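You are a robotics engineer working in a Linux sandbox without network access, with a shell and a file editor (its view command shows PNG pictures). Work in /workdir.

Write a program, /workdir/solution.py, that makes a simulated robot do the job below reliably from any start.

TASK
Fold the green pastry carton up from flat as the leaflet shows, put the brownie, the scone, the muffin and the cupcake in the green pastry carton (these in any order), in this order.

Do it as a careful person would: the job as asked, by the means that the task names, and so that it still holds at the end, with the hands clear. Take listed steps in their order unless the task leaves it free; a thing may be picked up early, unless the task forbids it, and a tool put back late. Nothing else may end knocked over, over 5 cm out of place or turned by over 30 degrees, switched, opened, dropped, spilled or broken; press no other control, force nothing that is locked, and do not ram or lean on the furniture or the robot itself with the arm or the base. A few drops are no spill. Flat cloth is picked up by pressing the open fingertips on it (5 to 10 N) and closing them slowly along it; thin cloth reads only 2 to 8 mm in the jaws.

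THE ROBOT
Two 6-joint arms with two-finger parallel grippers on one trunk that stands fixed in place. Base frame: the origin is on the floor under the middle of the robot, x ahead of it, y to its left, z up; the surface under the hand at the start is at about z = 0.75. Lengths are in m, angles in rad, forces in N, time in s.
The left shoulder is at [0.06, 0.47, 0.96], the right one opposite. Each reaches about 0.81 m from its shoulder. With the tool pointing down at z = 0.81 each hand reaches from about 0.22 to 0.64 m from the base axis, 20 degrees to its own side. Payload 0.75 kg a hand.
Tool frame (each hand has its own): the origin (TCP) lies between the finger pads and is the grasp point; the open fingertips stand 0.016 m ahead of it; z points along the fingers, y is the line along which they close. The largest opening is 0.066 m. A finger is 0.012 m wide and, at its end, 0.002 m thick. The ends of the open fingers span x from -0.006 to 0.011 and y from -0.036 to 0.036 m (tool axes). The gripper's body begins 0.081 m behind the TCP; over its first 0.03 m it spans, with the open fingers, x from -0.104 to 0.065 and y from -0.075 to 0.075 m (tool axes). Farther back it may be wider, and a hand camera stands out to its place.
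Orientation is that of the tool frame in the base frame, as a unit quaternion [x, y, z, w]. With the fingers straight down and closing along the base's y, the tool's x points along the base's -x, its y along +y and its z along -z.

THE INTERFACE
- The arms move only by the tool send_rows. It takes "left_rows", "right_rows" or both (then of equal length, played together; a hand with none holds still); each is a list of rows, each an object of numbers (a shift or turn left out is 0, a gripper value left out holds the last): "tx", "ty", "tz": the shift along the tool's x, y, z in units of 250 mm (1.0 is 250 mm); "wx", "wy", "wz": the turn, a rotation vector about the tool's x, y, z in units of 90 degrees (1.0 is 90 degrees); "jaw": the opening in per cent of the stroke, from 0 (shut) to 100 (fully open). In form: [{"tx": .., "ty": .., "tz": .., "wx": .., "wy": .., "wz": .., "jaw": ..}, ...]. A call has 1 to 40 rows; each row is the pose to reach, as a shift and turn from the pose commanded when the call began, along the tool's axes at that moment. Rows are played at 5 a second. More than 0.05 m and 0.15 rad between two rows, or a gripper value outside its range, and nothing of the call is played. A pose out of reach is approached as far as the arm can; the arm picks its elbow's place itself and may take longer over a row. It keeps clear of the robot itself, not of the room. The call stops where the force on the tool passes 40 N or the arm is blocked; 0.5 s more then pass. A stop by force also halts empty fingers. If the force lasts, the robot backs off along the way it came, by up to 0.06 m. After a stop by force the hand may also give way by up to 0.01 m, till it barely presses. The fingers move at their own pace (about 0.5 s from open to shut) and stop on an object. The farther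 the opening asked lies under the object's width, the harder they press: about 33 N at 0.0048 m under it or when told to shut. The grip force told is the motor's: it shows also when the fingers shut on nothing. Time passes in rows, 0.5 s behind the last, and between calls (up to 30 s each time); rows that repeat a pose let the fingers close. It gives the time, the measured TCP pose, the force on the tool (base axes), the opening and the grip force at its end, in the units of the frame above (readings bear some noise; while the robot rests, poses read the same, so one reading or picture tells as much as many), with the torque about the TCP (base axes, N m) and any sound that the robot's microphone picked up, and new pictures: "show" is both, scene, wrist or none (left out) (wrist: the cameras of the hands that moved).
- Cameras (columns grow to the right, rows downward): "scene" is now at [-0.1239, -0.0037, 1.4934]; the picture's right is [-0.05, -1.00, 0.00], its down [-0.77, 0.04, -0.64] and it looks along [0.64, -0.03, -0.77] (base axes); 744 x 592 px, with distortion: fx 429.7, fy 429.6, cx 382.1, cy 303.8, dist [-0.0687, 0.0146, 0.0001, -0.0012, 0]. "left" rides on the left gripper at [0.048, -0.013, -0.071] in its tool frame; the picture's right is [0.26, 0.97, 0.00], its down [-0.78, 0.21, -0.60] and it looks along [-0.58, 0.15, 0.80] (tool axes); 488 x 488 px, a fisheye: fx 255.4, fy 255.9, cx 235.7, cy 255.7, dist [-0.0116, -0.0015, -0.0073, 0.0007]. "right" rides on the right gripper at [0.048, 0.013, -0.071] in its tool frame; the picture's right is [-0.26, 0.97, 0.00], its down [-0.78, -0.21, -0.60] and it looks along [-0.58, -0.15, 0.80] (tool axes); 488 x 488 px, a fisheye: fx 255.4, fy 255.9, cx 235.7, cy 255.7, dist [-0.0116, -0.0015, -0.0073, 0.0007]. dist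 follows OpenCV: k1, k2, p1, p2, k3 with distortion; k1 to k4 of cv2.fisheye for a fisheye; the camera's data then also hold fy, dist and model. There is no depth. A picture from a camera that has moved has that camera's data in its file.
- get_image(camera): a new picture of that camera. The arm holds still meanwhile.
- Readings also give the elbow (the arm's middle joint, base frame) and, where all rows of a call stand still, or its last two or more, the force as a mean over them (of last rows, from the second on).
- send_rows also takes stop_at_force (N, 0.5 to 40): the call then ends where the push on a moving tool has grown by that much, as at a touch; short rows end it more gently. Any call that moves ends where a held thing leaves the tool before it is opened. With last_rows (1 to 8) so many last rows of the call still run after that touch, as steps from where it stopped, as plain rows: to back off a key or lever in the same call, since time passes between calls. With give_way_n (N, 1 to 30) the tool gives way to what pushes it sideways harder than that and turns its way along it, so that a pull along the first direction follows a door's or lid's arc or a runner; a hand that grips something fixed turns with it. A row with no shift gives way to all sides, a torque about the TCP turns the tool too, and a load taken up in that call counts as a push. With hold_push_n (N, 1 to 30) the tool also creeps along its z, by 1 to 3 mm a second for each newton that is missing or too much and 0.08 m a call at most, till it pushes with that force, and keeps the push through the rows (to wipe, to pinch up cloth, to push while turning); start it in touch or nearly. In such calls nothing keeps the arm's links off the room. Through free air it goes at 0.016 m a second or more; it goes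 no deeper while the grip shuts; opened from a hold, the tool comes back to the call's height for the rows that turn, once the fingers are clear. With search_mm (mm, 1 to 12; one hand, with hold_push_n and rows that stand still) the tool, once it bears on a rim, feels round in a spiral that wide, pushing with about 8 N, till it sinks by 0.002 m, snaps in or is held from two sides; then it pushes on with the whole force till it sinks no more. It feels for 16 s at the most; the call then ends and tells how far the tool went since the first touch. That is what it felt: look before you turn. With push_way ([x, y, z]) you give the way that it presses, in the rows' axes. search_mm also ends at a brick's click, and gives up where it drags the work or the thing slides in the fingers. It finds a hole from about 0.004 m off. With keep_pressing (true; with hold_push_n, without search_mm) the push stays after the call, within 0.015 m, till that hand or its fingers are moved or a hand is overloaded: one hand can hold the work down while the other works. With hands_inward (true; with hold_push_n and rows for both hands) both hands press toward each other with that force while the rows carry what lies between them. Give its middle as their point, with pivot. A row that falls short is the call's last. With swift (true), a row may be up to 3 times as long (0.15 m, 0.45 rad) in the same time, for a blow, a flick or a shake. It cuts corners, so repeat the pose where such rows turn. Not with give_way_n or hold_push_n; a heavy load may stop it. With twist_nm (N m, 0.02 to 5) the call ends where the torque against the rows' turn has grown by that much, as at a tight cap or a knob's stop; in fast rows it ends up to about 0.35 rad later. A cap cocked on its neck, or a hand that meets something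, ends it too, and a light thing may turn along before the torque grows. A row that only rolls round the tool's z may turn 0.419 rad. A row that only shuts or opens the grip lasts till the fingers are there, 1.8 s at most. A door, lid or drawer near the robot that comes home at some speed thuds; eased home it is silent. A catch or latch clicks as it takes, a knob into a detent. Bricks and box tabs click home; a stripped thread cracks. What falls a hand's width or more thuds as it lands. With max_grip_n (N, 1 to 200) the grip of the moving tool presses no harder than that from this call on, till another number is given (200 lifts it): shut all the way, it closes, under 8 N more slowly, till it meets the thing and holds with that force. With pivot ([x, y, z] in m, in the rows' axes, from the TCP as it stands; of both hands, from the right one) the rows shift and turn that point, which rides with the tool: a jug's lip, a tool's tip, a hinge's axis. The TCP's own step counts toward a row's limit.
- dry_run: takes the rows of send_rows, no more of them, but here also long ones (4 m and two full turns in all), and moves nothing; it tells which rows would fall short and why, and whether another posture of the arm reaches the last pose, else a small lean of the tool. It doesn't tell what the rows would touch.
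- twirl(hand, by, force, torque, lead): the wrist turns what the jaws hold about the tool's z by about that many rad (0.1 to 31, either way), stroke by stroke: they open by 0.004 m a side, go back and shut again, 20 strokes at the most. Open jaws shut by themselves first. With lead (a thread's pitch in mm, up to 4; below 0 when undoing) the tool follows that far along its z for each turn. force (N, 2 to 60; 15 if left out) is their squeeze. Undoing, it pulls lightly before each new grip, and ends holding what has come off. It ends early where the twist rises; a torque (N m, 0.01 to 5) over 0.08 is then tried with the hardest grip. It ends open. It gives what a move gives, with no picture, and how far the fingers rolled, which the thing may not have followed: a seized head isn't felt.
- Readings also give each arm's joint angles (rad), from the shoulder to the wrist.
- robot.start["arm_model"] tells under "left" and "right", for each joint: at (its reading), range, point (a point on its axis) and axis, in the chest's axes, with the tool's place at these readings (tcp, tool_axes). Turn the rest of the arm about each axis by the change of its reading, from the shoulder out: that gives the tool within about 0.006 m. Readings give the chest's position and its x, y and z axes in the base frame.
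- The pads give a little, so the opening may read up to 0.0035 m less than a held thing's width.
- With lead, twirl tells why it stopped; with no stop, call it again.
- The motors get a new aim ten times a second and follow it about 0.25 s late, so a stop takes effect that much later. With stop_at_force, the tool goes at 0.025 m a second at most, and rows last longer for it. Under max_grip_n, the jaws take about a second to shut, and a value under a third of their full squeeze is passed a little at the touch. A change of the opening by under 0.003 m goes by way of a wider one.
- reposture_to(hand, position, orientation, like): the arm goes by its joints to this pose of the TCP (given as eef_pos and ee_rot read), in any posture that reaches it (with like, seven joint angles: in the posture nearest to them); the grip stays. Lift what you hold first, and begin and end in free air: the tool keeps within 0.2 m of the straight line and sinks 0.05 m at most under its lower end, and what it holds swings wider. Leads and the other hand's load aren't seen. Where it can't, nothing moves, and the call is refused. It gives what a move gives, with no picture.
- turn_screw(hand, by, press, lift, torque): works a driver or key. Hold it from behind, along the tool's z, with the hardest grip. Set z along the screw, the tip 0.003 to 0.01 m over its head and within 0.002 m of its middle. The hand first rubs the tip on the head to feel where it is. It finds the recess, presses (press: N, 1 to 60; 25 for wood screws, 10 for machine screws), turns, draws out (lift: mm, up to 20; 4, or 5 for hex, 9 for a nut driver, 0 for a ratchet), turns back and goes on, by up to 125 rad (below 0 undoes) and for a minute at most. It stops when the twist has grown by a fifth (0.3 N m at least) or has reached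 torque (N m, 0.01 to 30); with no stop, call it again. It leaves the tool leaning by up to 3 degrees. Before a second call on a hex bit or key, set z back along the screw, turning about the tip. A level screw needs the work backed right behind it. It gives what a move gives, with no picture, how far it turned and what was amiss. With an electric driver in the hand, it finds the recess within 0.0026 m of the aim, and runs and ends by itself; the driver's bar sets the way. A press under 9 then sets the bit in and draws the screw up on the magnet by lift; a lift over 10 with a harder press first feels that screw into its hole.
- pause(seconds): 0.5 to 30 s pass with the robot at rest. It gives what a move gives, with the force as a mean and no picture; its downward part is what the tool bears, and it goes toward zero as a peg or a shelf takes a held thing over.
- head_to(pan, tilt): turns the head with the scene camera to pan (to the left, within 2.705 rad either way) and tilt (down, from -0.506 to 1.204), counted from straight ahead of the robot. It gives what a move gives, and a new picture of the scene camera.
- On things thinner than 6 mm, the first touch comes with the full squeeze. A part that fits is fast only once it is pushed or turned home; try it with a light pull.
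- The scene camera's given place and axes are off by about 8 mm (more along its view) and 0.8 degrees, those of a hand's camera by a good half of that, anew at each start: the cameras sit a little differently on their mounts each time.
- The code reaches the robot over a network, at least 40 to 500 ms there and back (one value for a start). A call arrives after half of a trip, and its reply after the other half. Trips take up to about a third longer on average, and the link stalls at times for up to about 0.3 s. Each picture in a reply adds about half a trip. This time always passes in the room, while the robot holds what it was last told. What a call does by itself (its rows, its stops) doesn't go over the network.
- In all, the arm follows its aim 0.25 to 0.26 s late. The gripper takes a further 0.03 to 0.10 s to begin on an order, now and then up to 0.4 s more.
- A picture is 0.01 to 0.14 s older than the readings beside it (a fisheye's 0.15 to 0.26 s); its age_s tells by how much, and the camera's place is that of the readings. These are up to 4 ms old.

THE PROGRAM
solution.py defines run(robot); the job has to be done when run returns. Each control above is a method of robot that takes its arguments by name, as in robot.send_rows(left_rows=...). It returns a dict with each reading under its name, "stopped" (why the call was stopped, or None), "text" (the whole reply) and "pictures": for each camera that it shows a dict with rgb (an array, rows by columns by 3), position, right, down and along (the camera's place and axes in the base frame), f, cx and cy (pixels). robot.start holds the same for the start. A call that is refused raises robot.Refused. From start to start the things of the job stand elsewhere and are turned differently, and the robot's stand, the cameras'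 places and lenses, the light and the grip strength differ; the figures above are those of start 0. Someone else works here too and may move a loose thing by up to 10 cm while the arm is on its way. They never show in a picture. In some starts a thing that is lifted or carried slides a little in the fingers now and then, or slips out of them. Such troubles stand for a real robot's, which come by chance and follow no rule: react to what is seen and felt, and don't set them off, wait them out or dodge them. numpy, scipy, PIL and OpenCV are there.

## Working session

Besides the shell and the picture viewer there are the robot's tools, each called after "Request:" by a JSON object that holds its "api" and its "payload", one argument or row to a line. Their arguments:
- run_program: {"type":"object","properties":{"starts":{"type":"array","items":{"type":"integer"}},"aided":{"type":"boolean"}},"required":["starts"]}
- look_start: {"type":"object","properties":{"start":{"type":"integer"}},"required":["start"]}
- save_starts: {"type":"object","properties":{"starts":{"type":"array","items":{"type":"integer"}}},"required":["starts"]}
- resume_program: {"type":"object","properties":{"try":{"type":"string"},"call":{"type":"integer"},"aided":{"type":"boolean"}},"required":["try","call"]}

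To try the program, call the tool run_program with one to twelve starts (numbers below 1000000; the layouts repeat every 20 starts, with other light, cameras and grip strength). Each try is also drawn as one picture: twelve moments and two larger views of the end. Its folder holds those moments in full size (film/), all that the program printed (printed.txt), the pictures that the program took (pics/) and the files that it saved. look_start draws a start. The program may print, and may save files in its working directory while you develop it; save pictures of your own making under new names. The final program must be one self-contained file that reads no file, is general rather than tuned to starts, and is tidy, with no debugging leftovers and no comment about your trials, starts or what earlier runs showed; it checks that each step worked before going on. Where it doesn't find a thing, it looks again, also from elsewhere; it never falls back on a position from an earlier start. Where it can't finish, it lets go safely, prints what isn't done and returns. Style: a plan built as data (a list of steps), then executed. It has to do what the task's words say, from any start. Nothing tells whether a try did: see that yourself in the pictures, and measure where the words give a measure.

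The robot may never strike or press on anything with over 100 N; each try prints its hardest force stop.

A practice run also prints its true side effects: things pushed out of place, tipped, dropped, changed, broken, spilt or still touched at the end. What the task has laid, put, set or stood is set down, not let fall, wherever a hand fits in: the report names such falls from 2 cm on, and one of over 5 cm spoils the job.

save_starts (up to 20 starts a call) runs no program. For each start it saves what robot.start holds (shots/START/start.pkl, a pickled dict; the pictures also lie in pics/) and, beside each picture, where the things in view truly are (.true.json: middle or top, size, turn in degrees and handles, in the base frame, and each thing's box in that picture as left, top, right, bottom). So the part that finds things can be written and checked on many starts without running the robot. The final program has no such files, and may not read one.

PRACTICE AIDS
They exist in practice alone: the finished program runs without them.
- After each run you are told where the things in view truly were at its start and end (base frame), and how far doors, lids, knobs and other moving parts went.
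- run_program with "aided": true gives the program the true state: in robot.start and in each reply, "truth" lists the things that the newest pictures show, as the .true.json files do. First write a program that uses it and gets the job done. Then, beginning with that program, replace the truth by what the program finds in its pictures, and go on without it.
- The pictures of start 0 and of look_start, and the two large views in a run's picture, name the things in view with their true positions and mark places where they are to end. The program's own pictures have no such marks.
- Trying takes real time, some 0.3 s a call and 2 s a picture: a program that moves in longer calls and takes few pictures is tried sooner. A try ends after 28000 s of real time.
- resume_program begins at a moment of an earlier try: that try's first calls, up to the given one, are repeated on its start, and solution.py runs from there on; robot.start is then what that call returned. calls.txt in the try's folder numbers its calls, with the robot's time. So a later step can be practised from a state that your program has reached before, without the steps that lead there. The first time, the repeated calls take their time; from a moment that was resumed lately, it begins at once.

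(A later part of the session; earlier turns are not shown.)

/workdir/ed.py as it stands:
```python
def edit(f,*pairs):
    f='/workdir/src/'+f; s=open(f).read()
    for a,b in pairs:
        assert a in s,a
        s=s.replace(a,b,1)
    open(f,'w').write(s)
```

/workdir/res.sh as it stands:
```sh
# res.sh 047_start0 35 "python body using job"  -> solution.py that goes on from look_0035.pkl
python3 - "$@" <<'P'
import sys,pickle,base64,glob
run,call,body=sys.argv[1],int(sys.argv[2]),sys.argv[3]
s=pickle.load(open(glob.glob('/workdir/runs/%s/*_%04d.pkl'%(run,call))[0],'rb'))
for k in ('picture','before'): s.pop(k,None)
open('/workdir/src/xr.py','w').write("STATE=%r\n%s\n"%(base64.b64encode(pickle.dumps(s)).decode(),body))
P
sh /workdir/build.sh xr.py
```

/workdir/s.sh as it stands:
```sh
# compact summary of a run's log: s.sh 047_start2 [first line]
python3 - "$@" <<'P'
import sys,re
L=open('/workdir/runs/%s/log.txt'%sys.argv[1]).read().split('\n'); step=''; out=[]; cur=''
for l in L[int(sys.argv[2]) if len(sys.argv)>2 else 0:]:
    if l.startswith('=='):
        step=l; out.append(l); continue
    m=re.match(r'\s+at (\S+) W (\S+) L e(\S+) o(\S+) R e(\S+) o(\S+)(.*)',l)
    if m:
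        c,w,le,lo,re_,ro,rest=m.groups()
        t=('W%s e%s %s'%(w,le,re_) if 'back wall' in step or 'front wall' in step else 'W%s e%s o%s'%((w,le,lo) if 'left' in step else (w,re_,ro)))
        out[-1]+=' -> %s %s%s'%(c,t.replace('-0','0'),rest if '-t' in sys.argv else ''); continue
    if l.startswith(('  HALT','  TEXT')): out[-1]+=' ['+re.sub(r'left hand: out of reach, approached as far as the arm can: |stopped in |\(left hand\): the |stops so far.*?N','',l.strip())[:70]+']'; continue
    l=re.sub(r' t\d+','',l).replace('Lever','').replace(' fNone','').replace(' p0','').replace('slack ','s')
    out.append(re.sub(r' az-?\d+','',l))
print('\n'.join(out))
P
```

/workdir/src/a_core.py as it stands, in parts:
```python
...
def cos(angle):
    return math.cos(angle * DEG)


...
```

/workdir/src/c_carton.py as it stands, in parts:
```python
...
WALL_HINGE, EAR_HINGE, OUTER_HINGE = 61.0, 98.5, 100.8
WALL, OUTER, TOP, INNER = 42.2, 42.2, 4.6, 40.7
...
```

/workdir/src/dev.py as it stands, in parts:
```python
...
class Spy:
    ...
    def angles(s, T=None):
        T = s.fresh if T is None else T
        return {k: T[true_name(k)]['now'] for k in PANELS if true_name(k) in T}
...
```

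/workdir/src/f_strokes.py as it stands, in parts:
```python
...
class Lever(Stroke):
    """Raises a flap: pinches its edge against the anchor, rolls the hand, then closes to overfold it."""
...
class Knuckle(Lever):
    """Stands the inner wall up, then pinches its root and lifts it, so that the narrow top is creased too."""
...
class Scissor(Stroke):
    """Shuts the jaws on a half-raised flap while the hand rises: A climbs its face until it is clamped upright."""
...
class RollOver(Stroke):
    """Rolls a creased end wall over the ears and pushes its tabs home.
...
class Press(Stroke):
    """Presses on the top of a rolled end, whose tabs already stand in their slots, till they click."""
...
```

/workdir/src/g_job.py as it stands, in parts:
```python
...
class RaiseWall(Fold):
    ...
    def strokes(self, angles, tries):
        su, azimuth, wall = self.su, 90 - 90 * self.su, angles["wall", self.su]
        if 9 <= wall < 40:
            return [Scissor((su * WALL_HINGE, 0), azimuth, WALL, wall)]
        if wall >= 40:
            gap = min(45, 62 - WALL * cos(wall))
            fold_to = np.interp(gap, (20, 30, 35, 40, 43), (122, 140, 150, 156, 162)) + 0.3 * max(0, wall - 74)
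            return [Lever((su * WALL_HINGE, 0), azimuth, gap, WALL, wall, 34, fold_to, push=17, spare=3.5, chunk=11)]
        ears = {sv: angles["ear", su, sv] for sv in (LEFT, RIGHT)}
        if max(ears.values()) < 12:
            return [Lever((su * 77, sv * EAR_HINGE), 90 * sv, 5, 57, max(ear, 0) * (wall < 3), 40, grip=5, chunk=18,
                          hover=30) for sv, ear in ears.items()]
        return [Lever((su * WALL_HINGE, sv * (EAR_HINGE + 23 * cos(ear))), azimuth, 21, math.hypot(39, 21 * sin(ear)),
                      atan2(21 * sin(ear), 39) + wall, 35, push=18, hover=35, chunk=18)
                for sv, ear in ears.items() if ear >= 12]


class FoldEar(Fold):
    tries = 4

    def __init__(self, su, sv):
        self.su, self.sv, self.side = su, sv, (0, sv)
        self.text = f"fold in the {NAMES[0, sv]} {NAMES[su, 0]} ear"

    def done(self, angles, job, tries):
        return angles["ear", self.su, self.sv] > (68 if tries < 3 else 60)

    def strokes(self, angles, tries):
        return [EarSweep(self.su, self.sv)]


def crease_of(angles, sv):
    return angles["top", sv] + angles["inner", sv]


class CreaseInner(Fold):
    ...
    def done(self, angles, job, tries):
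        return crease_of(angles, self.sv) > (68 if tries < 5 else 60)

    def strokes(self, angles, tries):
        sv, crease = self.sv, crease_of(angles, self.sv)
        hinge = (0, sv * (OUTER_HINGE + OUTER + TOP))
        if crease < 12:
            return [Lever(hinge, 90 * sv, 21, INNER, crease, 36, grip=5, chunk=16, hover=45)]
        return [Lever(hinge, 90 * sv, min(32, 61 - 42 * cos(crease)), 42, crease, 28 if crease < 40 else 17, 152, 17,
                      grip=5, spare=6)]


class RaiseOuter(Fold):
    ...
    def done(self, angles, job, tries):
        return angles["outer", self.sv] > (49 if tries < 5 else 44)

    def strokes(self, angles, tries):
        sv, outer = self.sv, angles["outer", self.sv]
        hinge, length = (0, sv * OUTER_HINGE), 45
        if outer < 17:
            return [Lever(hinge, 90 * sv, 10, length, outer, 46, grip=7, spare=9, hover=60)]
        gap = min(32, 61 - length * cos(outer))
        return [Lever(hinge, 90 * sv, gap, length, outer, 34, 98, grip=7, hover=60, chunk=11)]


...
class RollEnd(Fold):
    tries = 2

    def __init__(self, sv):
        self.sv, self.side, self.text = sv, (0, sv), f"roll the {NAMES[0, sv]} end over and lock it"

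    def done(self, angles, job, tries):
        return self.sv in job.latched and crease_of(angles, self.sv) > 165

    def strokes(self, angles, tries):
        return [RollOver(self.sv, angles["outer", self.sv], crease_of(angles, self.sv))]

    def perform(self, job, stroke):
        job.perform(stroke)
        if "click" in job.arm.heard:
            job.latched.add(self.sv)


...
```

```bash
cd /workdir; cat src/d_vision.py; cat b.sh; cat lib.py
```

```text
# ------------------------------------------------------------ carton vision

FINGER_ZONES = [np.array([(0, 208), (165, 176), (142, 255), (88, 400), (60, 488), (0, 488)]),
                np.array([(306, 214), (328, 214), (488, 300), (488, 488), (340, 488), (330, 400), (306, 290)])]


class Cues:
    """What a picture tells about the card: how green, how tan and how bright each pixel is."""

    def __init__(self, picture, side=None):
        red, green, blue = np.moveaxis(cv2.GaussianBlur(picture["rgb"].astype(np.float32), (0, 0), 0.6), -1, 0)
        light = (red + green + blue) / 3
        self.green = (green - (red + blue) / 2) / (0.6 * light + 40)
        self.tan = (red - green) / (0.6 * light + 40)
        self.light = np.log(light + 12)
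        self.all = np.dstack([self.green, self.tan, self.light])
        clear = np.ones(light.shape, np.uint8)
        if side:
            zones = [zone if side == "left" else zone * (-1, 1) + (471, 0) for zone in FINGER_ZONES]
            cv2.fillPoly(clear, [np.where(zone == 471, 488, zone).astype(np.int32) for zone in zones], 0)
        self.clear = clear.astype(np.float32)

    def seen(self, view, pixels):
        return view.shows(pixels) & (sample(self.clear, pixels) > 0.5)


def outline_points(outline, sides, step):
    """Points along an outline's sides, the outward directions there, and the kinds of side."""
    corners = np.array(outline, float)
    points, outward, kinds = [], [], []
    for a, b, kind in zip(corners, np.roll(corners, -1, 0), sides):
        length = np.linalg.norm(b - a)
        count = int(length / step + 0.5) if length > 3.9 else 0
        for k in (np.arange(count) + 0.5) / max(count, 1):
            points.append([*a + (b - a) * k, 0])
            outward.append([(b - a)[1] / length, (a - b)[0] / length, 0])
            kinds.append(kind)
    return np.array(points), np.array(outward), np.array(kinds)


def blank_edges():
    """Points on the top face of the flat blank, along its rim and round its slots, with outward directions."""
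    quarter = [(103.2, 0), (103.2, 98.5), (102, 98.6), (99, 132), (85.5, 155.5), (68, 155.5), (63.2, 151.5),
               (63.2, 143), (59, 143), (56, 188.3), (45, 188.3), (19, 188.3), (0, 188.3)]
    points, outward, kinds = outline_points(quarter, "ccccccccc-c--", 4)
    points, outward = points[kinds == "c"], outward[kinds == "c"]
    parts = [(points * (su, sv, 1), outward * (su, sv, 1)) for su in (1, -1) for sv in (1, -1)]
    parts += [outline_points(slot, "cccc", 2)[:2] for slot in SLOTS]
    return np.concatenate([p for p, _ in parts]) + UP * CARD, np.concatenate([n for _, n in parts])


def image_normals(view, points, outward, tangent):
    """Pixels of edge points, and the unit directions across the edges in the picture."""
    pixels = view.project(points)
    along = view.project(points + tangent) - pixels
    across = np.stack([along[..., 1], -along[..., 0]], -1)
    across /= np.linalg.norm(across, axis=-1, keepdims=True) + 1e-9
    lean = ((view.project(points + outward) - pixels) * across).sum(-1)
    return pixels, across * np.where(lean < 0, -1, 1)[..., None], np.abs(lean)


def peak_offsets(scores, offsets):
    """Where each row of scores peaks, with a slight liking for the middle, and how high."""
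    rows = np.arange(len(scores))
    best = np.argmax(scores * (1 - 0.3 * np.abs(offsets) / offsets.max()), 1).clip(1, len(offsets) - 2)
    a, b, c = scores[rows, best - 1], scores[rows, best], scores[rows, best + 1]
    fine = np.clip(0.5 * (a - c) / np.minimum(a - 2 * b + c, -1e-6), -1, 1)
    return offsets[best] + fine * (offsets[1] - offsets[0]), b


def settle(residuals, state, start, spread, tolerance, rounds=3):
    """Robust Gauss-Newton steps, with a prior of the given spread about start."""
    stiffness = np.diag(1 / np.asarray(spread, float) ** 2)
    nudges = np.diag(np.asarray(spread, float) * 1e-4)
    error = residuals(state)
    slopes = np.stack([(residuals(state + nudge) - error) / nudge.sum() for nudge in nudges], 1)
    for _ in range(rounds):
        weight = 1 / (tolerance ** 2 + error ** 2) / 4
        normal = slopes.T @ (slopes * weight[:, None]) + stiffness
        state = state - np.linalg.solve(normal, slopes.T @ (weight * error) + stiffness @ (state - start))
        error = residuals(state)
    return state, error, np.sqrt(np.diag(np.linalg.inv(normal)))


def table_map(view, image, around, half, cell, height=CARD):
    """The image laid on the table about a frame's origin: rows run along u, columns along v."""
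    u, v = np.meshgrid(np.arange(-half[0], half[0] + 1, cell), np.arange(-half[1], half[1] + 1, cell), indexing="ij")
    pixels = view.project(around.to_base(np.dstack([u, v, np.full(u.shape, height)])))
    return sample(image, pixels), pixels


def find_blank(view, cues, around, reach, turns):
    """The frame in which the flat blank best covers what is green, and how well it does (up to 1)."""
    cell, half = 4, 224
    green, pixels = table_map(view, cues.green, around, (half + reach[0], half + reach[1]), cell)
    vote = (np.clip(green / 0.1 - 1.8, -1, 1) * cues.seen(view, pixels)).astype(np.float32)
    rim = np.array([(103, 98), (99, 132), (85, 155), (59, 155), (56, 188)], float)
    rim = np.concatenate([rim, rim[::-1] * (-1, 1), -rim, rim[::-1] * (1, -1)])
    best = (-1, around)
    for yaw in turns:
        shape = np.zeros((2 * half // cell + 1,) * 2, np.uint8)
        corners = (rim @ turn(UP, yaw)[:2, :2].T + half) / cell
        cv2.fillPoly(shape, [np.round(corners[:, ::-1] * 16).astype(np.int32)], 1, shift=4)
        template = 2 * shape.astype(np.float32) - cv2.dilate(shape, np.ones((9, 9), np.uint8))
        _, score, _, (column, row) = cv2.minMaxLoc(cv2.matchTemplate(vote, template, cv2.TM_CCORR))
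        found = around.moved(row * cell - reach[0], column * cell - reach[1], yaw)
        best = max(best, (score / np.abs(template).sum(), found), key=lambda pair: pair[0])
    return best[1], best[0]


def place_camera(view, cues, blank, spread=(30, 0.1), reaches=(14, 10, 6, 4, 2.5, 2)):
    """The view with its camera placed so that the blank's edges fit, and the share of them that do."""
    points, outward = blank_edges()
    points, outward = blank.to_base(points), outward @ blank.axes.T
    shift, fitted = np.zeros(6), 0.0
    for reach in reaches:
        pixels, across, _ = image_normals(view.shifted(shift), points, outward, np.cross(UP, outward))
        offsets = np.arange(-reach - 1, reach + 1.1, 0.5)
        profile = sample(cues.green, pixels[:, None] + across[:, None] * offsets[:, None])
        found, step = peak_offsets(profile[:, :-4] - profile[:, 4:], offsets[2:-2])
        edges = pixels + across * found[:, None]
        seen = cues.seen(view, edges)
        good = seen & (step > 0.08)
        if good.sum() < 60:
            return view, 0.0
        shift, error, _ = settle(
            lambda x: ((view.shifted(x).project(points[good]) - edges[good]) * across[good]).sum(1),
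            shift, np.zeros(6), np.repeat(spread, 3), max(0.4, reach / 5))
        fitted = (np.abs(error) < 1).sum() / max(seen.sum(), 150)
    return view.shifted(shift), fitted


Sighting = namedtuple("Sighting", "picture joints place axes")


def calibrate(arm, sightings, carton):
    """Fits joint offsets, camera mount and the carton's frame to camera poses measured against the carton.

    Where the carton was moved between two pictures, it is given one frame before and one after."""
    def misfit(x, split):
        errors = []
        for index, seen in enumerate(sightings):
            frame = carton.moved(*(x[12:15] if index >= split else x[15:18]))
            view = arm.view(seen.picture, seen.joints, x[:6], x[6:12])
            errors += [(frame.from_base(view.place) - seen.place) / 0.8,
                       spin_of(frame.axes.T @ view.axes @ seen.axes.T) / (0.25 * DEG)]
        return np.concatenate(errors + [x / spread])

    spread = vec(*vec(0.7, 1, 1.2, 2.5, 2.5, 2.5) * DEG, 3, 3, 3, *[0.4 * DEG] * 3, *[60, 60, 20] * 2)
    start = np.concatenate([arm.offsets, arm.mount, np.zeros(6)])
    fit = least_squares(misfit, start, args=(0,), x_scale=spread, max_nfev=12)
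    if fit.cost > 8 * len(sightings) + 15:
        fits = [least_squares(misfit, start, args=(split,), x_scale=spread, max_nfev=12)
                for split in range(1, len(sightings))]
        fit = min([fit] + [other for other in fits if other.cost < fit.cost / 2], key=lambda one: one.cost)
    arm.offsets, arm.mount = fit.x[:6], fit.x[6:12]
    return carton.moved(*fit.x[12:15]), fit

cd /workdir/src && cat "$@" > ../solution.py && cd .. && python3 -c "import ast;ast.parse(open('solution.py').read())"
import pickle,glob,json,time,sys
for f in ('a_core','b_arm','c_carton','d_vision','e_room','f_strokes','g_job'): exec(open(f'/workdir/src/{f}.py').read())
np.set_printoptions(suppress=True,linewidth=220)
class Rb:
    def __init__(s,r): s.start=r
def things(r): return {x['name'].replace('green pastry ', ''): x for x in (r.get('truth') or [])}
```

```bash
cd /workdir; for s in 0 1 2 3; do ls -d runs/047_start$s 2>/dev/null && sh s.sh 047_start$s | head -40; done; ls runs | tail -20
```

```text
runs/047_start0
== find the flat carton #0 t0 real 0
  cal [ 0.  -0.3  0.6  2.3 -2.7  2.2] [-3.6 -0.9 -2.6] carton 298.0 132.0 7.8 true 287.4 125.2 7.1 room 452 446 -126 9
== raise the back wall #13 t33 real 47 -> 298,132,8 W0/0 e0/? 0/0
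 #14 (77,98 gap5 a0 r40) s69 -> 302,130,10 W0/0 e17/? 0/0
 #21 (61,121 gap21 a9 r35) s20 -> 300,129,10 W12/0 e16/? 0/0
 #28 (61,121 gap21 a20 r35) s18 -> 286,129,8 W17/0 e18/? 0/0
 #35 (61,0 gap22 a17 r34 f125) s18 -> 272,127,9 W21/0 e17/? 0/1
 #43 (61,0 gap22 a21 r34 f126) s3 -> 257,124,11 W23/0 e17/? 0/0
 #51 Drag(301,124,11 ) s13 -> 304,121,12 W23/0 e17/? 0/0
 #55 (61,0 gap23 a23 r34 f128) s27 -> 290,117,13 W29/0 e17/? 0/0
 #63 (61,0 gap25 a29 r34 f131) s18 [HALT row 3 force on the tool passed i] -> 275,112,15 W31/0 e17/? 0/0
 #73 (61,0 gap26 a31 r34 f132) s2 -> 259,105,16 W59/0 e15/? 0/1
 #82 Carry(315,89,0 1) s73 -> 298,88,-1 W59/0 e15/? 0/?
 #87 (61,0 gap40 a59 r34 f156) s10 -> 294,88,-1 W78/0 e-8/? -12/1
 #96 (61,0 gap45 a78 r34 f163) s2 -> 280,86,-1 W83/0 e-8/? -12/1
 #104 Carry(320,90,0 1) s88 -> 318,90,-0 W83/0 e-8/? -12/?
 #109 (61,0 gap45 a83 r34 f165) s26 -> 309,88,-1 W86/1 e-12/? -14/?
== raise the front wall #117 t300 real 431 -> 309,88,-1 W86/1 e-12/0 -14/0
 #118 Carry(349,96,0 1) s64 -> 347,92,-0 W86/1 e-12/0 -14/0
 #123 (-77,98 gap5 a0 r40) s31 -> 350,95,2 W86/0 e-12/17 -14/0
 #130 (-61,120 gap21 a9 r35) s19 [HALT row 2 force on the tool passed i] -> 351,95,2 W86/12 e-12/18 -14/0
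 #140 (-61,0 gap21 a12 r34 f123) s23 -> 352,95,2 W86/22 e-12/18 -14/0
 #148 (-61,0 gap23 a22 r34 f127) s26 [HALT row 2 force on the tool passed i] -> 356,95,2 W86/29 e-12/18 ?/0
 #159 (-61,0 gap25 a29 r34 f131) s32 -> 364,94,-0 W86/60 e-12/16 ?/0
 #169 (-61,0 gap41 a60 r34 f158) s9 [HALT row 5 force on the tool passed i] -> 373,92,-1 W86/65 e-12/6 ?/0
 #179 Carry(337,92,0 -1) s47 -> 347,91,-0 W85/65 e-11/6 ?/0
 #184 (-61,0 gap44 a65 r34 f162) s23 -> 357,93,1 W85/81 e-11/-3 ?/-10
 #193 (-61,0 gap45 a81 r34 f164) s11 -> 363,93,2 W85/86 e-11/-7 ?/-12
== fold in the left back ear #201 t494 real 756 -> 363,93,2 W85/86 e-11/-7 o1/0/1
 #202 Carry(319,93,0 1) s9 -> 322,95,-0 W86/86 e-11/-7 o1/0/1
 #207 EarSweep s28 -> 325,93,1 W70/85 e76/-7 o0/0/1
== fold in the left front ear #213 t526 real 815
 #213 Carry(357,93,0 -1) s7 -> 357,95,0 W71/86 e76/-7 o0/0/1
 #218 EarSweep s28 -> 356,90,1 W71/74 e76/78 o1/0/1
== fold in the right back ear #224 t557 real 869 -> 356,90,1 W71/74 e-10/-12 o0/0/0
 #225 Carry(320,94,0 1) s6 -> 321,94,-1 W87/75 e-10/-12 o0/0/0
 #230 EarSweep s31 -> 324,98,-1 W69/75 e75/-12 o1/0/0
== fold in the right front ear #236 t594 real 930
 #236 Carry(360,98,0 -1) s2 -> 361,100,-0 W69/86 e75/-12 o0/0/0
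 #241 EarSweep s32 -> 358,105,-9 W70/76 e75/80 o0/0/0
runs/047_start2
== find the flat carton #0 t0 real 0
  cal [ 0.  -0.6  0.7 -3.2  1.4 -2. ] [ 6.4  1.9 -6. ] carton 272.6 166.8 3.0 true 284.6 170.6 4.3 room 423 369 -43 -12
== raise the back wall #13 t31 real 47 -> 273,167,3 W0/0 e0/? 0/0
 #14 (77,-98 gap5 a0 r40) s41 -> 275,171,1 W0/0 e0/? 9/0
 #21 (77,-98 gap5 a9 r40) s46 -> 285,180,-5 W0/0 e0/? 20/0
 #29 (61,-120 gap21 a11 r35) s27 -> 282,181,-5 W10/0 e0/? 26/1
 #36 (61,-119 gap21 a23 r35) s32 -> 276,183,-4 W18/0 e0/? 29/1
 #43 (61,0 gap22 a18 r34 f125) s25 -> 263,186,-6 W26/0 e0/? 29/1
 #51 (61,0 gap24 a26 r34 f129) s14 [TEXT #57 ["left hand out of reach, approached as far as the arm can: r] [HALT out of reach] -> 233,198,-14 W30/0 e0/? 28/0
 #61 Drag(261,162,-14 ) s9 -> 264,157,-15 W29/0 e0/? 28/0
 #65 (61,0 gap25 a29 r34 f131) s14 [TEXT #71 ["left hand out of reach, approached as far as the arm can: r] [HALT out of reach] -> 253,157,-15 W45/0 e0/? 28/0
 #75 Drag(265,161,-15 ) s29 -> 262,159,-15 W45/0 e0/? 28/0
 #79 (61,0 gap32 a45 r34 f144) s5 [TEXT #84 ["left hand out of reach, approached as far as the arm can: r] [HALT out of reach] -> 257,158,-16 W45/0 e0/? 28/0
 #88 Drag(265,162,-16 ) s33 -> 259,159,-16 W45/0 e0/? 28/0
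 #92 (61,0 gap32 a45 r34 f144) s2 [TEXT #97 ["left hand out of reach, approached as far as the arm can: r] [HALT out of reach] -> 259,158,-16 W45/0 e0/? 28/0
 #101 (61,0 gap32 a45 r34 f144) s2 [TEXT #106 ["left hand out of reach, approached as far as the arm can: ] [HALT out of reach] -> 256,157,-16 W45/0 e0/? 28/0
 #110 Drag(268,161,-16 ) s31 -> 261,159,-16 W45/0 e0/? 28/0
 #114 (61,0 gap32 a45 r34 f144) s5 [TEXT #119 ["left hand out of reach, approached as far as the arm can: ] [HALT out of reach] -> 259,157,-16 W45/0 e0/? 28/0
 #123 (61,0 gap32 a45 r34 f144) s2 [TEXT #128 ["left hand out of reach, approached as far as the arm can: ] [HALT out of reach] -> 258,157,-16 W45/0 e0/? 28/0
 #132 Drag(266,161,-16 ) s34 -> 259,157,-16 W45/0 e0/? 28/0
 #136 (61,0 gap32 a45 r34 f144) s3 [TEXT #141 ["left hand out of reach, approached as far as the arm can: ] [HALT out of reach] -> 256,157,-16 W45/0 e0/? 28/0
 #145 Drag(268,161,-16 ) s32 -> 265,157,-17 W45/0 e0/? 28/0
 #149 (61,0 gap32 a45 r34 f144) s8 [TEXT #154 ["left hand out of reach, approached as far as the arm can: ] [HALT out of reach] -> 262,155,-17 W45/0 e0/? 28/0
FAILED Unfinished('the flap does not stay up')
end #158 real 486

044_start18
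044_start3
044_start9
045_start2
046_start0
046_start10
046_start2
046_start8
047_start0
047_start10
047_start2
047_start8
048_start0
049_start0
050_start0
051_start0
052_start0
053_start0
054_start0
055_start0
```

```bash
cd /workdir; for r in 048 049 050 051 052 053 054 055; do echo "--- $r"; sh s.sh ${r}_start0 | cut -c1-170 | head -14; done; ls runs/047_start0/*.pkl | head -50 | xargs -n1 basename | tr '\n' ' '
```

```text
--- 048
== raise the back wall #35 t93 real 0
 #35 (61,0 gap22 a17 r34 f125) s18
Traceback (most recent call last):
  File "solution.py", line 1442, in dev_run
    try: step.carry_out(job)
         ~~~~~~~~~~~~~~^^^^^
  File "solution.py", line 1220, in carry_out
    job.look(*self.side)
    ~~~~~~~~^^^^^^^^^^^^
  File "solution.py", line 1150, in look
    self.measure(self.arm.reply["pictures"]["left"], su, sv)
    ^^^^^^^^^^^^
AttributeError: 'Job' object has no attribute 'measure'

--- 049
== raise the back wall #28 t76 real 0
 #28 Scissor s26 -> 293,127,10 W14/0 e16/? 0/0
 #38 Scissor s33 -> 263,122,9 W18/1 e16/? 0/0
 #48 Scissor s65 -> 239,117,9 W30/1 e16/? 0/0
 #58 Drag(299,117,9 ) s-4 -> 303,112,10 W29/1 e16/? 0/0
 #62 Scissor s27 -> 273,106,10 W42/1 e16/? 0/?
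FAILED Unfinished('the flap does not stay up')
end #72 real 121

--- 050
r-1.5 s0.5 N16 G5 wait4: zA 1.7 zB 0.1 | w 60.8 g6.8 -> w 58.4 g0.0 ? R e78/80 o-0/1/1
r-1.5 s0.5 N16 G5 wait4: zA 0.9 zB -0.7 | w 61.7 g6.6 -> w 61.1 g5.4 ? R e75/83 o-0/8/8
r-2.5 s0.5 N16 G5 wait4: zA 1.3 zB -1.0 | w 60.3 g4.1 -> w 59.5 g5.8 ? R e75/82 o-0/7/7
r-2.5 s0.5 N16 G5 wait4: zA 1.1 zB -1.9 | w 56.9 g6.2 -> w 55.6 g1.7 ? R e78/80 o-0/7/7
r-1.5 s0.8 N16 G5 wait4: zA 0.8 zB -0.9 | w 59.3 g6.4 -> w 57.7 g0.1 ? R e79/80 o-0/1/1
r-1.5 s0.5 N10 G5 wait4: zA 1.2 zB -0.6 | w 61.4 g3.8 -> w 54.0 g0.2 ? R e78/81 o-0/1/1
r-1.5 s0.5 N16 G9 wait4: zA 1.7 zB -0.0 | w 61.7 g9.4 -> w 57.8 g5.9 ? R e75/80 o-0/8/7
r-2.5 s0.7 N16 G9 wait4: zA 1.3 zB -1.2 | w 59.5 g8.1 -> w 53.6 g0.0 ? R e77/80 o-0/1/0
r-1.5 s0.5 N16 G3 wait4: zA 1.3 zB -0.2 | w 61.0 g4.7 -> w 54.9 g0.1 /? R e77/82 o0/1/1
r-0.7 s0.5 N16 G5 wait4: zA 1.3 zB 0.5 | w 62.1 g6.8 -> w 60.6 g5.9 ? R e76/83 o-0/7/7

--- 051
 #299 (0,-148 gap27 a41 r25) s52
gap 23.303289008342823 [[14.4 21.  26.7 31. ]
 [22.8 20.8 18.  15.1]] [HALT row 2 held thing left the tool;] -> 360,230,-2 W79/86 e64/80 o0/3/76

--- 052
 #299 (0,-148 gap27 a41 r25) s52
stall 26.9 [HALT row 2 held thing left the tool;] -> 354,224,1 W79/86 e65/80 o0/39/42

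--- 053
 #299 (0,-148 gap27 a41 r18) s64
== raise the right end wall #306 t789 real 23 -> 354,216,1 W79/86 e70/80 o0/53/37
 #307 (0,-101 gap10 a0 r46) s7 -> 354,218,0 W79/84 e75/80 o26/53/38
 #315 (0,-101 gap20 a26 r34 f98) s46 [HALT row 5 held thing left the tool;] -> 359,232,-6 W78/79 e76/80 o46/43/36
 #325 (0,-101 gap30 a46 r34 f98) s54 -> 359,234,-5 W78/78 e78/80 o50/45/36
== stand the back wall upright #332 t851 real 108
 #332 Carry(327,222,0 1) s7 -> 329,219,-0 W86/78 e74/76 84/80
== stand the front wall upright #337 t866 real 126
 #337 (-61,0 gap22 a78 r6 f91) s13 -> 332,218,0 W86/86 e74/76 84/84
end #344 real 150

--- 054
== roll the right end over and lock it #344 t885 real 0
 #344 RollOver s92 -> 334,220,-0 W87/89 e90/90 o89/77/102
FAILED Unfinished('the flap does not stay up')
end #368 real 74

--- 055
 #368 Press s78 [TEXT #371 ['heard: click, click']] -> 333,221,-0 W87/89 e?/90 o89/90/89

look_0014.pkl look_0021.pkl look_0028.pkl look_0035.pkl look_0043.pkl look_0051.pkl look_0055.pkl look_0063.pkl look_0073.pkl look_0082.pkl look_0087.pkl look_0096.pkl look_0104.pkl look_0109.pkl look_0117.pkl look_0118.pkl look_0123.pkl look_0130.pkl look_0140.pkl look_0148.pkl look_0159.pkl look_0169.pkl look_0179.pkl look_0184.pkl look_0193.pkl look_0201.pkl look_0202.pkl look_0207.pkl look_0213.pkl look_0218.pkl look_0224.pkl look_0225.pkl look_0230.pkl look_0236.pkl look_0241.pkl look_0247.pkl look_0252.pkl look_0257.pkl look_0264.pkl look_0269.pkl look_0276.pkl look_0282.pkl look_0289.pkl look_0299.pkl look_0309.pkl look_0317.pkl look_0325.pkl look_0331.pkl look_0337.pkl look_0343.pkl 
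```

```bash
cd /workdir; cp src/g_job.py old/g_job_ctx9.py; cp src/f_strokes.py old/f_strokes_ctx9.py; python3 - <<'P'
from ed import edit
edit('g_job.py',
("""        if 9 <= wall < 40:
            return [Scissor((su * WALL_HINGE, 0), azimuth, WALL, wall)]
""","""        if 11 <= wall < 21:
            return [Lever((su * WALL_HINGE, 0), azimuth, 21, WALL, wall, 34, 125, push=17, spare=3.5, chunk=11)]
        if 21 <= wall < 40:
            return [Scissor((su * WALL_HINGE, 0), azimuth, WALL, wall)]
"""),
("""        return crease_of(angles, self.sv) > (68 if tries < 5 else 60)
""","""        return crease_of(angles, self.sv) > (78 if tries < 7 else 65)
"""),
("""        return [Lever(hinge, 90 * sv, min(32, 61 - 42 * cos(crease)), 42, crease, 28 if crease < 40 else 17, 152, 17,
                      grip=5, spare=6)]
""","""        if crease < 34:
            return [Lever(hinge, 90 * sv, 21, 42, crease, 26, 80, push=17, grip=5, spare=6)]
        return [Knuckle(hinge, 90 * sv, 27, 42, crease, 18, push=17, spare=5)]
"""),
("""        return angles["outer", self.sv] > (49 if tries < 5 else 44)""","""        return angles["outer", self.sv] > (56 if tries < 4 else 47)"""),
("""length, outer, 34, 98, grip=7""","""length, outer, 42, 118, grip=7"""),
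("""    tries = 2

    def __init__(self, sv):
        self.sv, self.side, self.text = sv, (0, sv), f"roll""","""    tries = 4

    def __init__(self, sv):
        self.sv, self.side, self.text = sv, (0, sv), f"roll"""),
("""        return [RollOver(self.sv, angles["outer", self.sv], crease_of(angles, self.sv))]
""","""        if crease_of(angles, self.sv) > 165:
            return [Press(self.sv)]
        return [RollOver(self.sv, angles["outer", self.sv], crease_of(angles, self.sv))]
"""))
P
sh res.sh 047_start0 28 "def run(robot): go_on(robot,[RaiseWall(BACK)])"; sh s.sh 047_start0 | tail -22 | cut -c1-170
```

```text
 #269 (0,-148 gap21 a2 r36) s33 -> 345,161,0 W80/86 e72/80 o0/2/19
 #276 (0,-148 gap22 a21 r28 f152) s40 -> 346,166,1 W79/86 e70/80 o0/3/20
 #282 (0,-148 gap22 a22 r28 f152) s44 -> 350,181,0 W79/86 e68/80 o0/3/25
 #289 (0,-148 gap24 a27 r28 f152) s47 [HALT row 3 held thing left the tool;] -> 352,210,1 W79/86 e62/80 o0/1/40
 #299 (0,-148 gap29 a41 r17 f152) s67 [HALT row 6 held thing left the tool;] -> 359,219,-2 W79/86 e71/80 o0/4/74
== raise the right end wall #309 t791 real 1205
 #309 (0,-101 gap7 a0 r36) s50 -> 360,223,-2 W78/85 e73/80 o15/4/74
 #317 (0,-101 gap15 a15 r34 f103) s50 -> 359,227,-2 W77/82 e75/80 o27/4/74
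 #325 (0,-101 gap19 a27 r34 f104) s50 -> 359,234,-2 W77/82 e75/80 o28/4/74
 #331 (0,-101 gap19 a28 r34 f104) s50 -> 359,235,-2 W77/80 e75/80 o28/3/74
 #337 (0,-101 gap19 a28 r34 f104) s49 -> 360,240,-2 W77/80 e75/80 o27/4/74
 #343 (0,-101 gap19 a27 r34 f104) s50 -> 359,243,-2 W70/70 e76/80 o56/3/59
== stand the back wall upright #352 t900 real 1365
 #352 Carry(323,223,0 1) s2 -> 326,222,-1 W86/70 e74/76 85/80
== stand the front wall upright #357 t914 real 1384
 #357 (-61,0 gap22 a70 r6 f91) s9 -> 328,221,-1 W86/86 e74/76 85/84
== roll the right end over and lock it #364 t933 real 1405
 #364 RollOver s70 -> 340,185,9 W85/85 e82/82 o41/12/73
 #378 RollOver s65 [HALT row 10 force on the tool passed] -> 338,203,9 W86/86 e85/85 o55/13/74
FAILED Unfinished('the flap does not stay up')
end #386 real 1477
```

Request:
{"api": "resume_program", "payload": {
  "try": "047_start0",
  "call": 28,
  "aided": true
}}

```text
start 0: the program ran to its end; ended at 231 s after 71 calls; force stops 1, the hardest at 40 N; side effects: none; picture: runs/056_start0/film.png
truly, at the start (base frame, m): green pastry carton middle [0.287, 0.125, 0.751], turned -83.0 degrees; brownie middle [0.363, -0.296, 0.767], turned -105.0 degrees; green pastry carton inside top [0.291, 0.126, 0.752], turned -83.0 degrees; scone middle [0.276, -0.274, 0.77], turned -95.0 degrees; muffin middle [0.299, -0.187, 0.776], turned -90.0 degrees; cupcake middle [0.386, -0.209, 0.78], turned -100.0 degrees; sponge middle [0.53, -0.32, 0.766]; green pastry carton right outer wall middle [0.303, 0.004, 0.751], turned to 0.0 degrees (shut 90.0, open 0.0); green pastry carton right wall top middle [0.306, -0.019, 0.751], turned to 0.0 degrees (shut 90.0, open 0.0); green pastry carton right inner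 wall middle [0.308, -0.041, 0.751], turned to 0.0 degrees (shut 90.0, open 0.0); green pastry carton right front ear middle [0.223, -0.008, 0.751], turned to 0.0 degrees (shut 90.0, open 0.0); green pastry carton right back ear middle [0.383, 0.012, 0.751], turned to 0.0 degrees (shut 90.0, open 0.0); green pastry carton front wall middle [0.206, 0.115, 0.751], turned to 0.0 degrees (shut 90.0, open 0.0); green pastry carton back wall middle [0.369, 0.136, 0.751], turned to 0.0 degrees (shut 90.0, open 0.0); marker pen middle [0.53, -0.22, 0.759], turned -2.0 degrees; steel platter middle [0.331, -0.242, 0.755], turned -105.0 degrees
truly, at the end (base frame, m): green pastry carton middle [0.286, 0.103, 0.751], turned -79.0 degrees; brownie middle [0.363, -0.296, 0.767], turned -105.0 degrees; green pastry carton inside top [0.29, 0.104, 0.752], turned -79.0 degrees; scone middle [0.276, -0.274, 0.77], turned -95.0 degrees; muffin middle [0.299, -0.187, 0.776], turned -90.0 degrees; cupcake middle [0.386, -0.209, 0.78], turned -100.0 degrees; green pastry carton back wall middle [0.347, 0.114, 0.772], turned to 87.1 degrees (shut 90.0, open 0.0); green pastry carton right back ear middle [0.381, -0.003, 0.77], turned to -25.9 degrees (shut 90.0, open 0.0); green pastry carton right outer wall middle [0.309, -0.017, 0.751], turned to 0.3 degrees (shut 90.0, open 0.0); green pastry carton left back ear middle [0.336, 0.237, 0.77], turned to -25.8 degrees (shut 90.0, open 0.0); green pastry carton front wall middle [0.206, 0.088, 0.751], turned to 0.8 degrees (shut 90.0, open 0.0); green pastry carton left outer wall middle [0.264, 0.223, 0.751], turned to 0.5 degrees (shut 90.0, open 0.0); green pastry carton right wall top middle [0.313, -0.04, 0.751], turned to 0.0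 degrees (shut 90.0, open 0.0); green pastry carton left wall top middle [0.259, 0.246, 0.751], turned to -0.0 degrees (shut 90.0, open 0.0); green pastry carton right inner wall middle [0.317, -0.062, 0.751], turned to -0.1 degrees (shut 90.0, open 0.0); green pastry carton right front ear middle [0.23, -0.035, 0.752], turned to 0.5 degrees (shut 90.0, open 0.0)
truly, parts that move: green pastry carton right outer wall turns from 90 (shut) to 0 (open) degrees: 0 at the start, 0 to 1.3 on the way, 0.3 at the end; green pastry carton right wall top turns from 90 (shut) to 0 (open) degrees: 0 at the start, -0.1 to 0 on the way, 0 at the end; green pastry carton right inner wall turns from 90 (shut) to 0 (open) degrees: 0 at the start, -0.1 to 0 on the way, -0.1 at the end; green pastry carton right front ear turns from 90 (shut) to 0 (open) degrees: 0 at the start, 0 to 1.1 on the way, 0.5 at the end; green pastry carton right back ear turns from 90 (shut) to 0 (open) degrees: 0 at the start, -52.7 to 0 on the way, -25.9 at the end; green pastry carton front wall turns from 90 (shut) to 0 (open) degrees: 0 at the start, 0 to 1.2 on the way, 0.8 at the end; green pastry carton back wall turns from 90 (shut) to 0 (open) degrees: 0 at the start, 0 to 156.5 on the way, 87.1 at the end; green pastry carton left back ear turns from 90 (shut) to 0 (open) degrees: 16.3 at the start, -52.7 to 16.3 on the way, -25.8 at the end
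```

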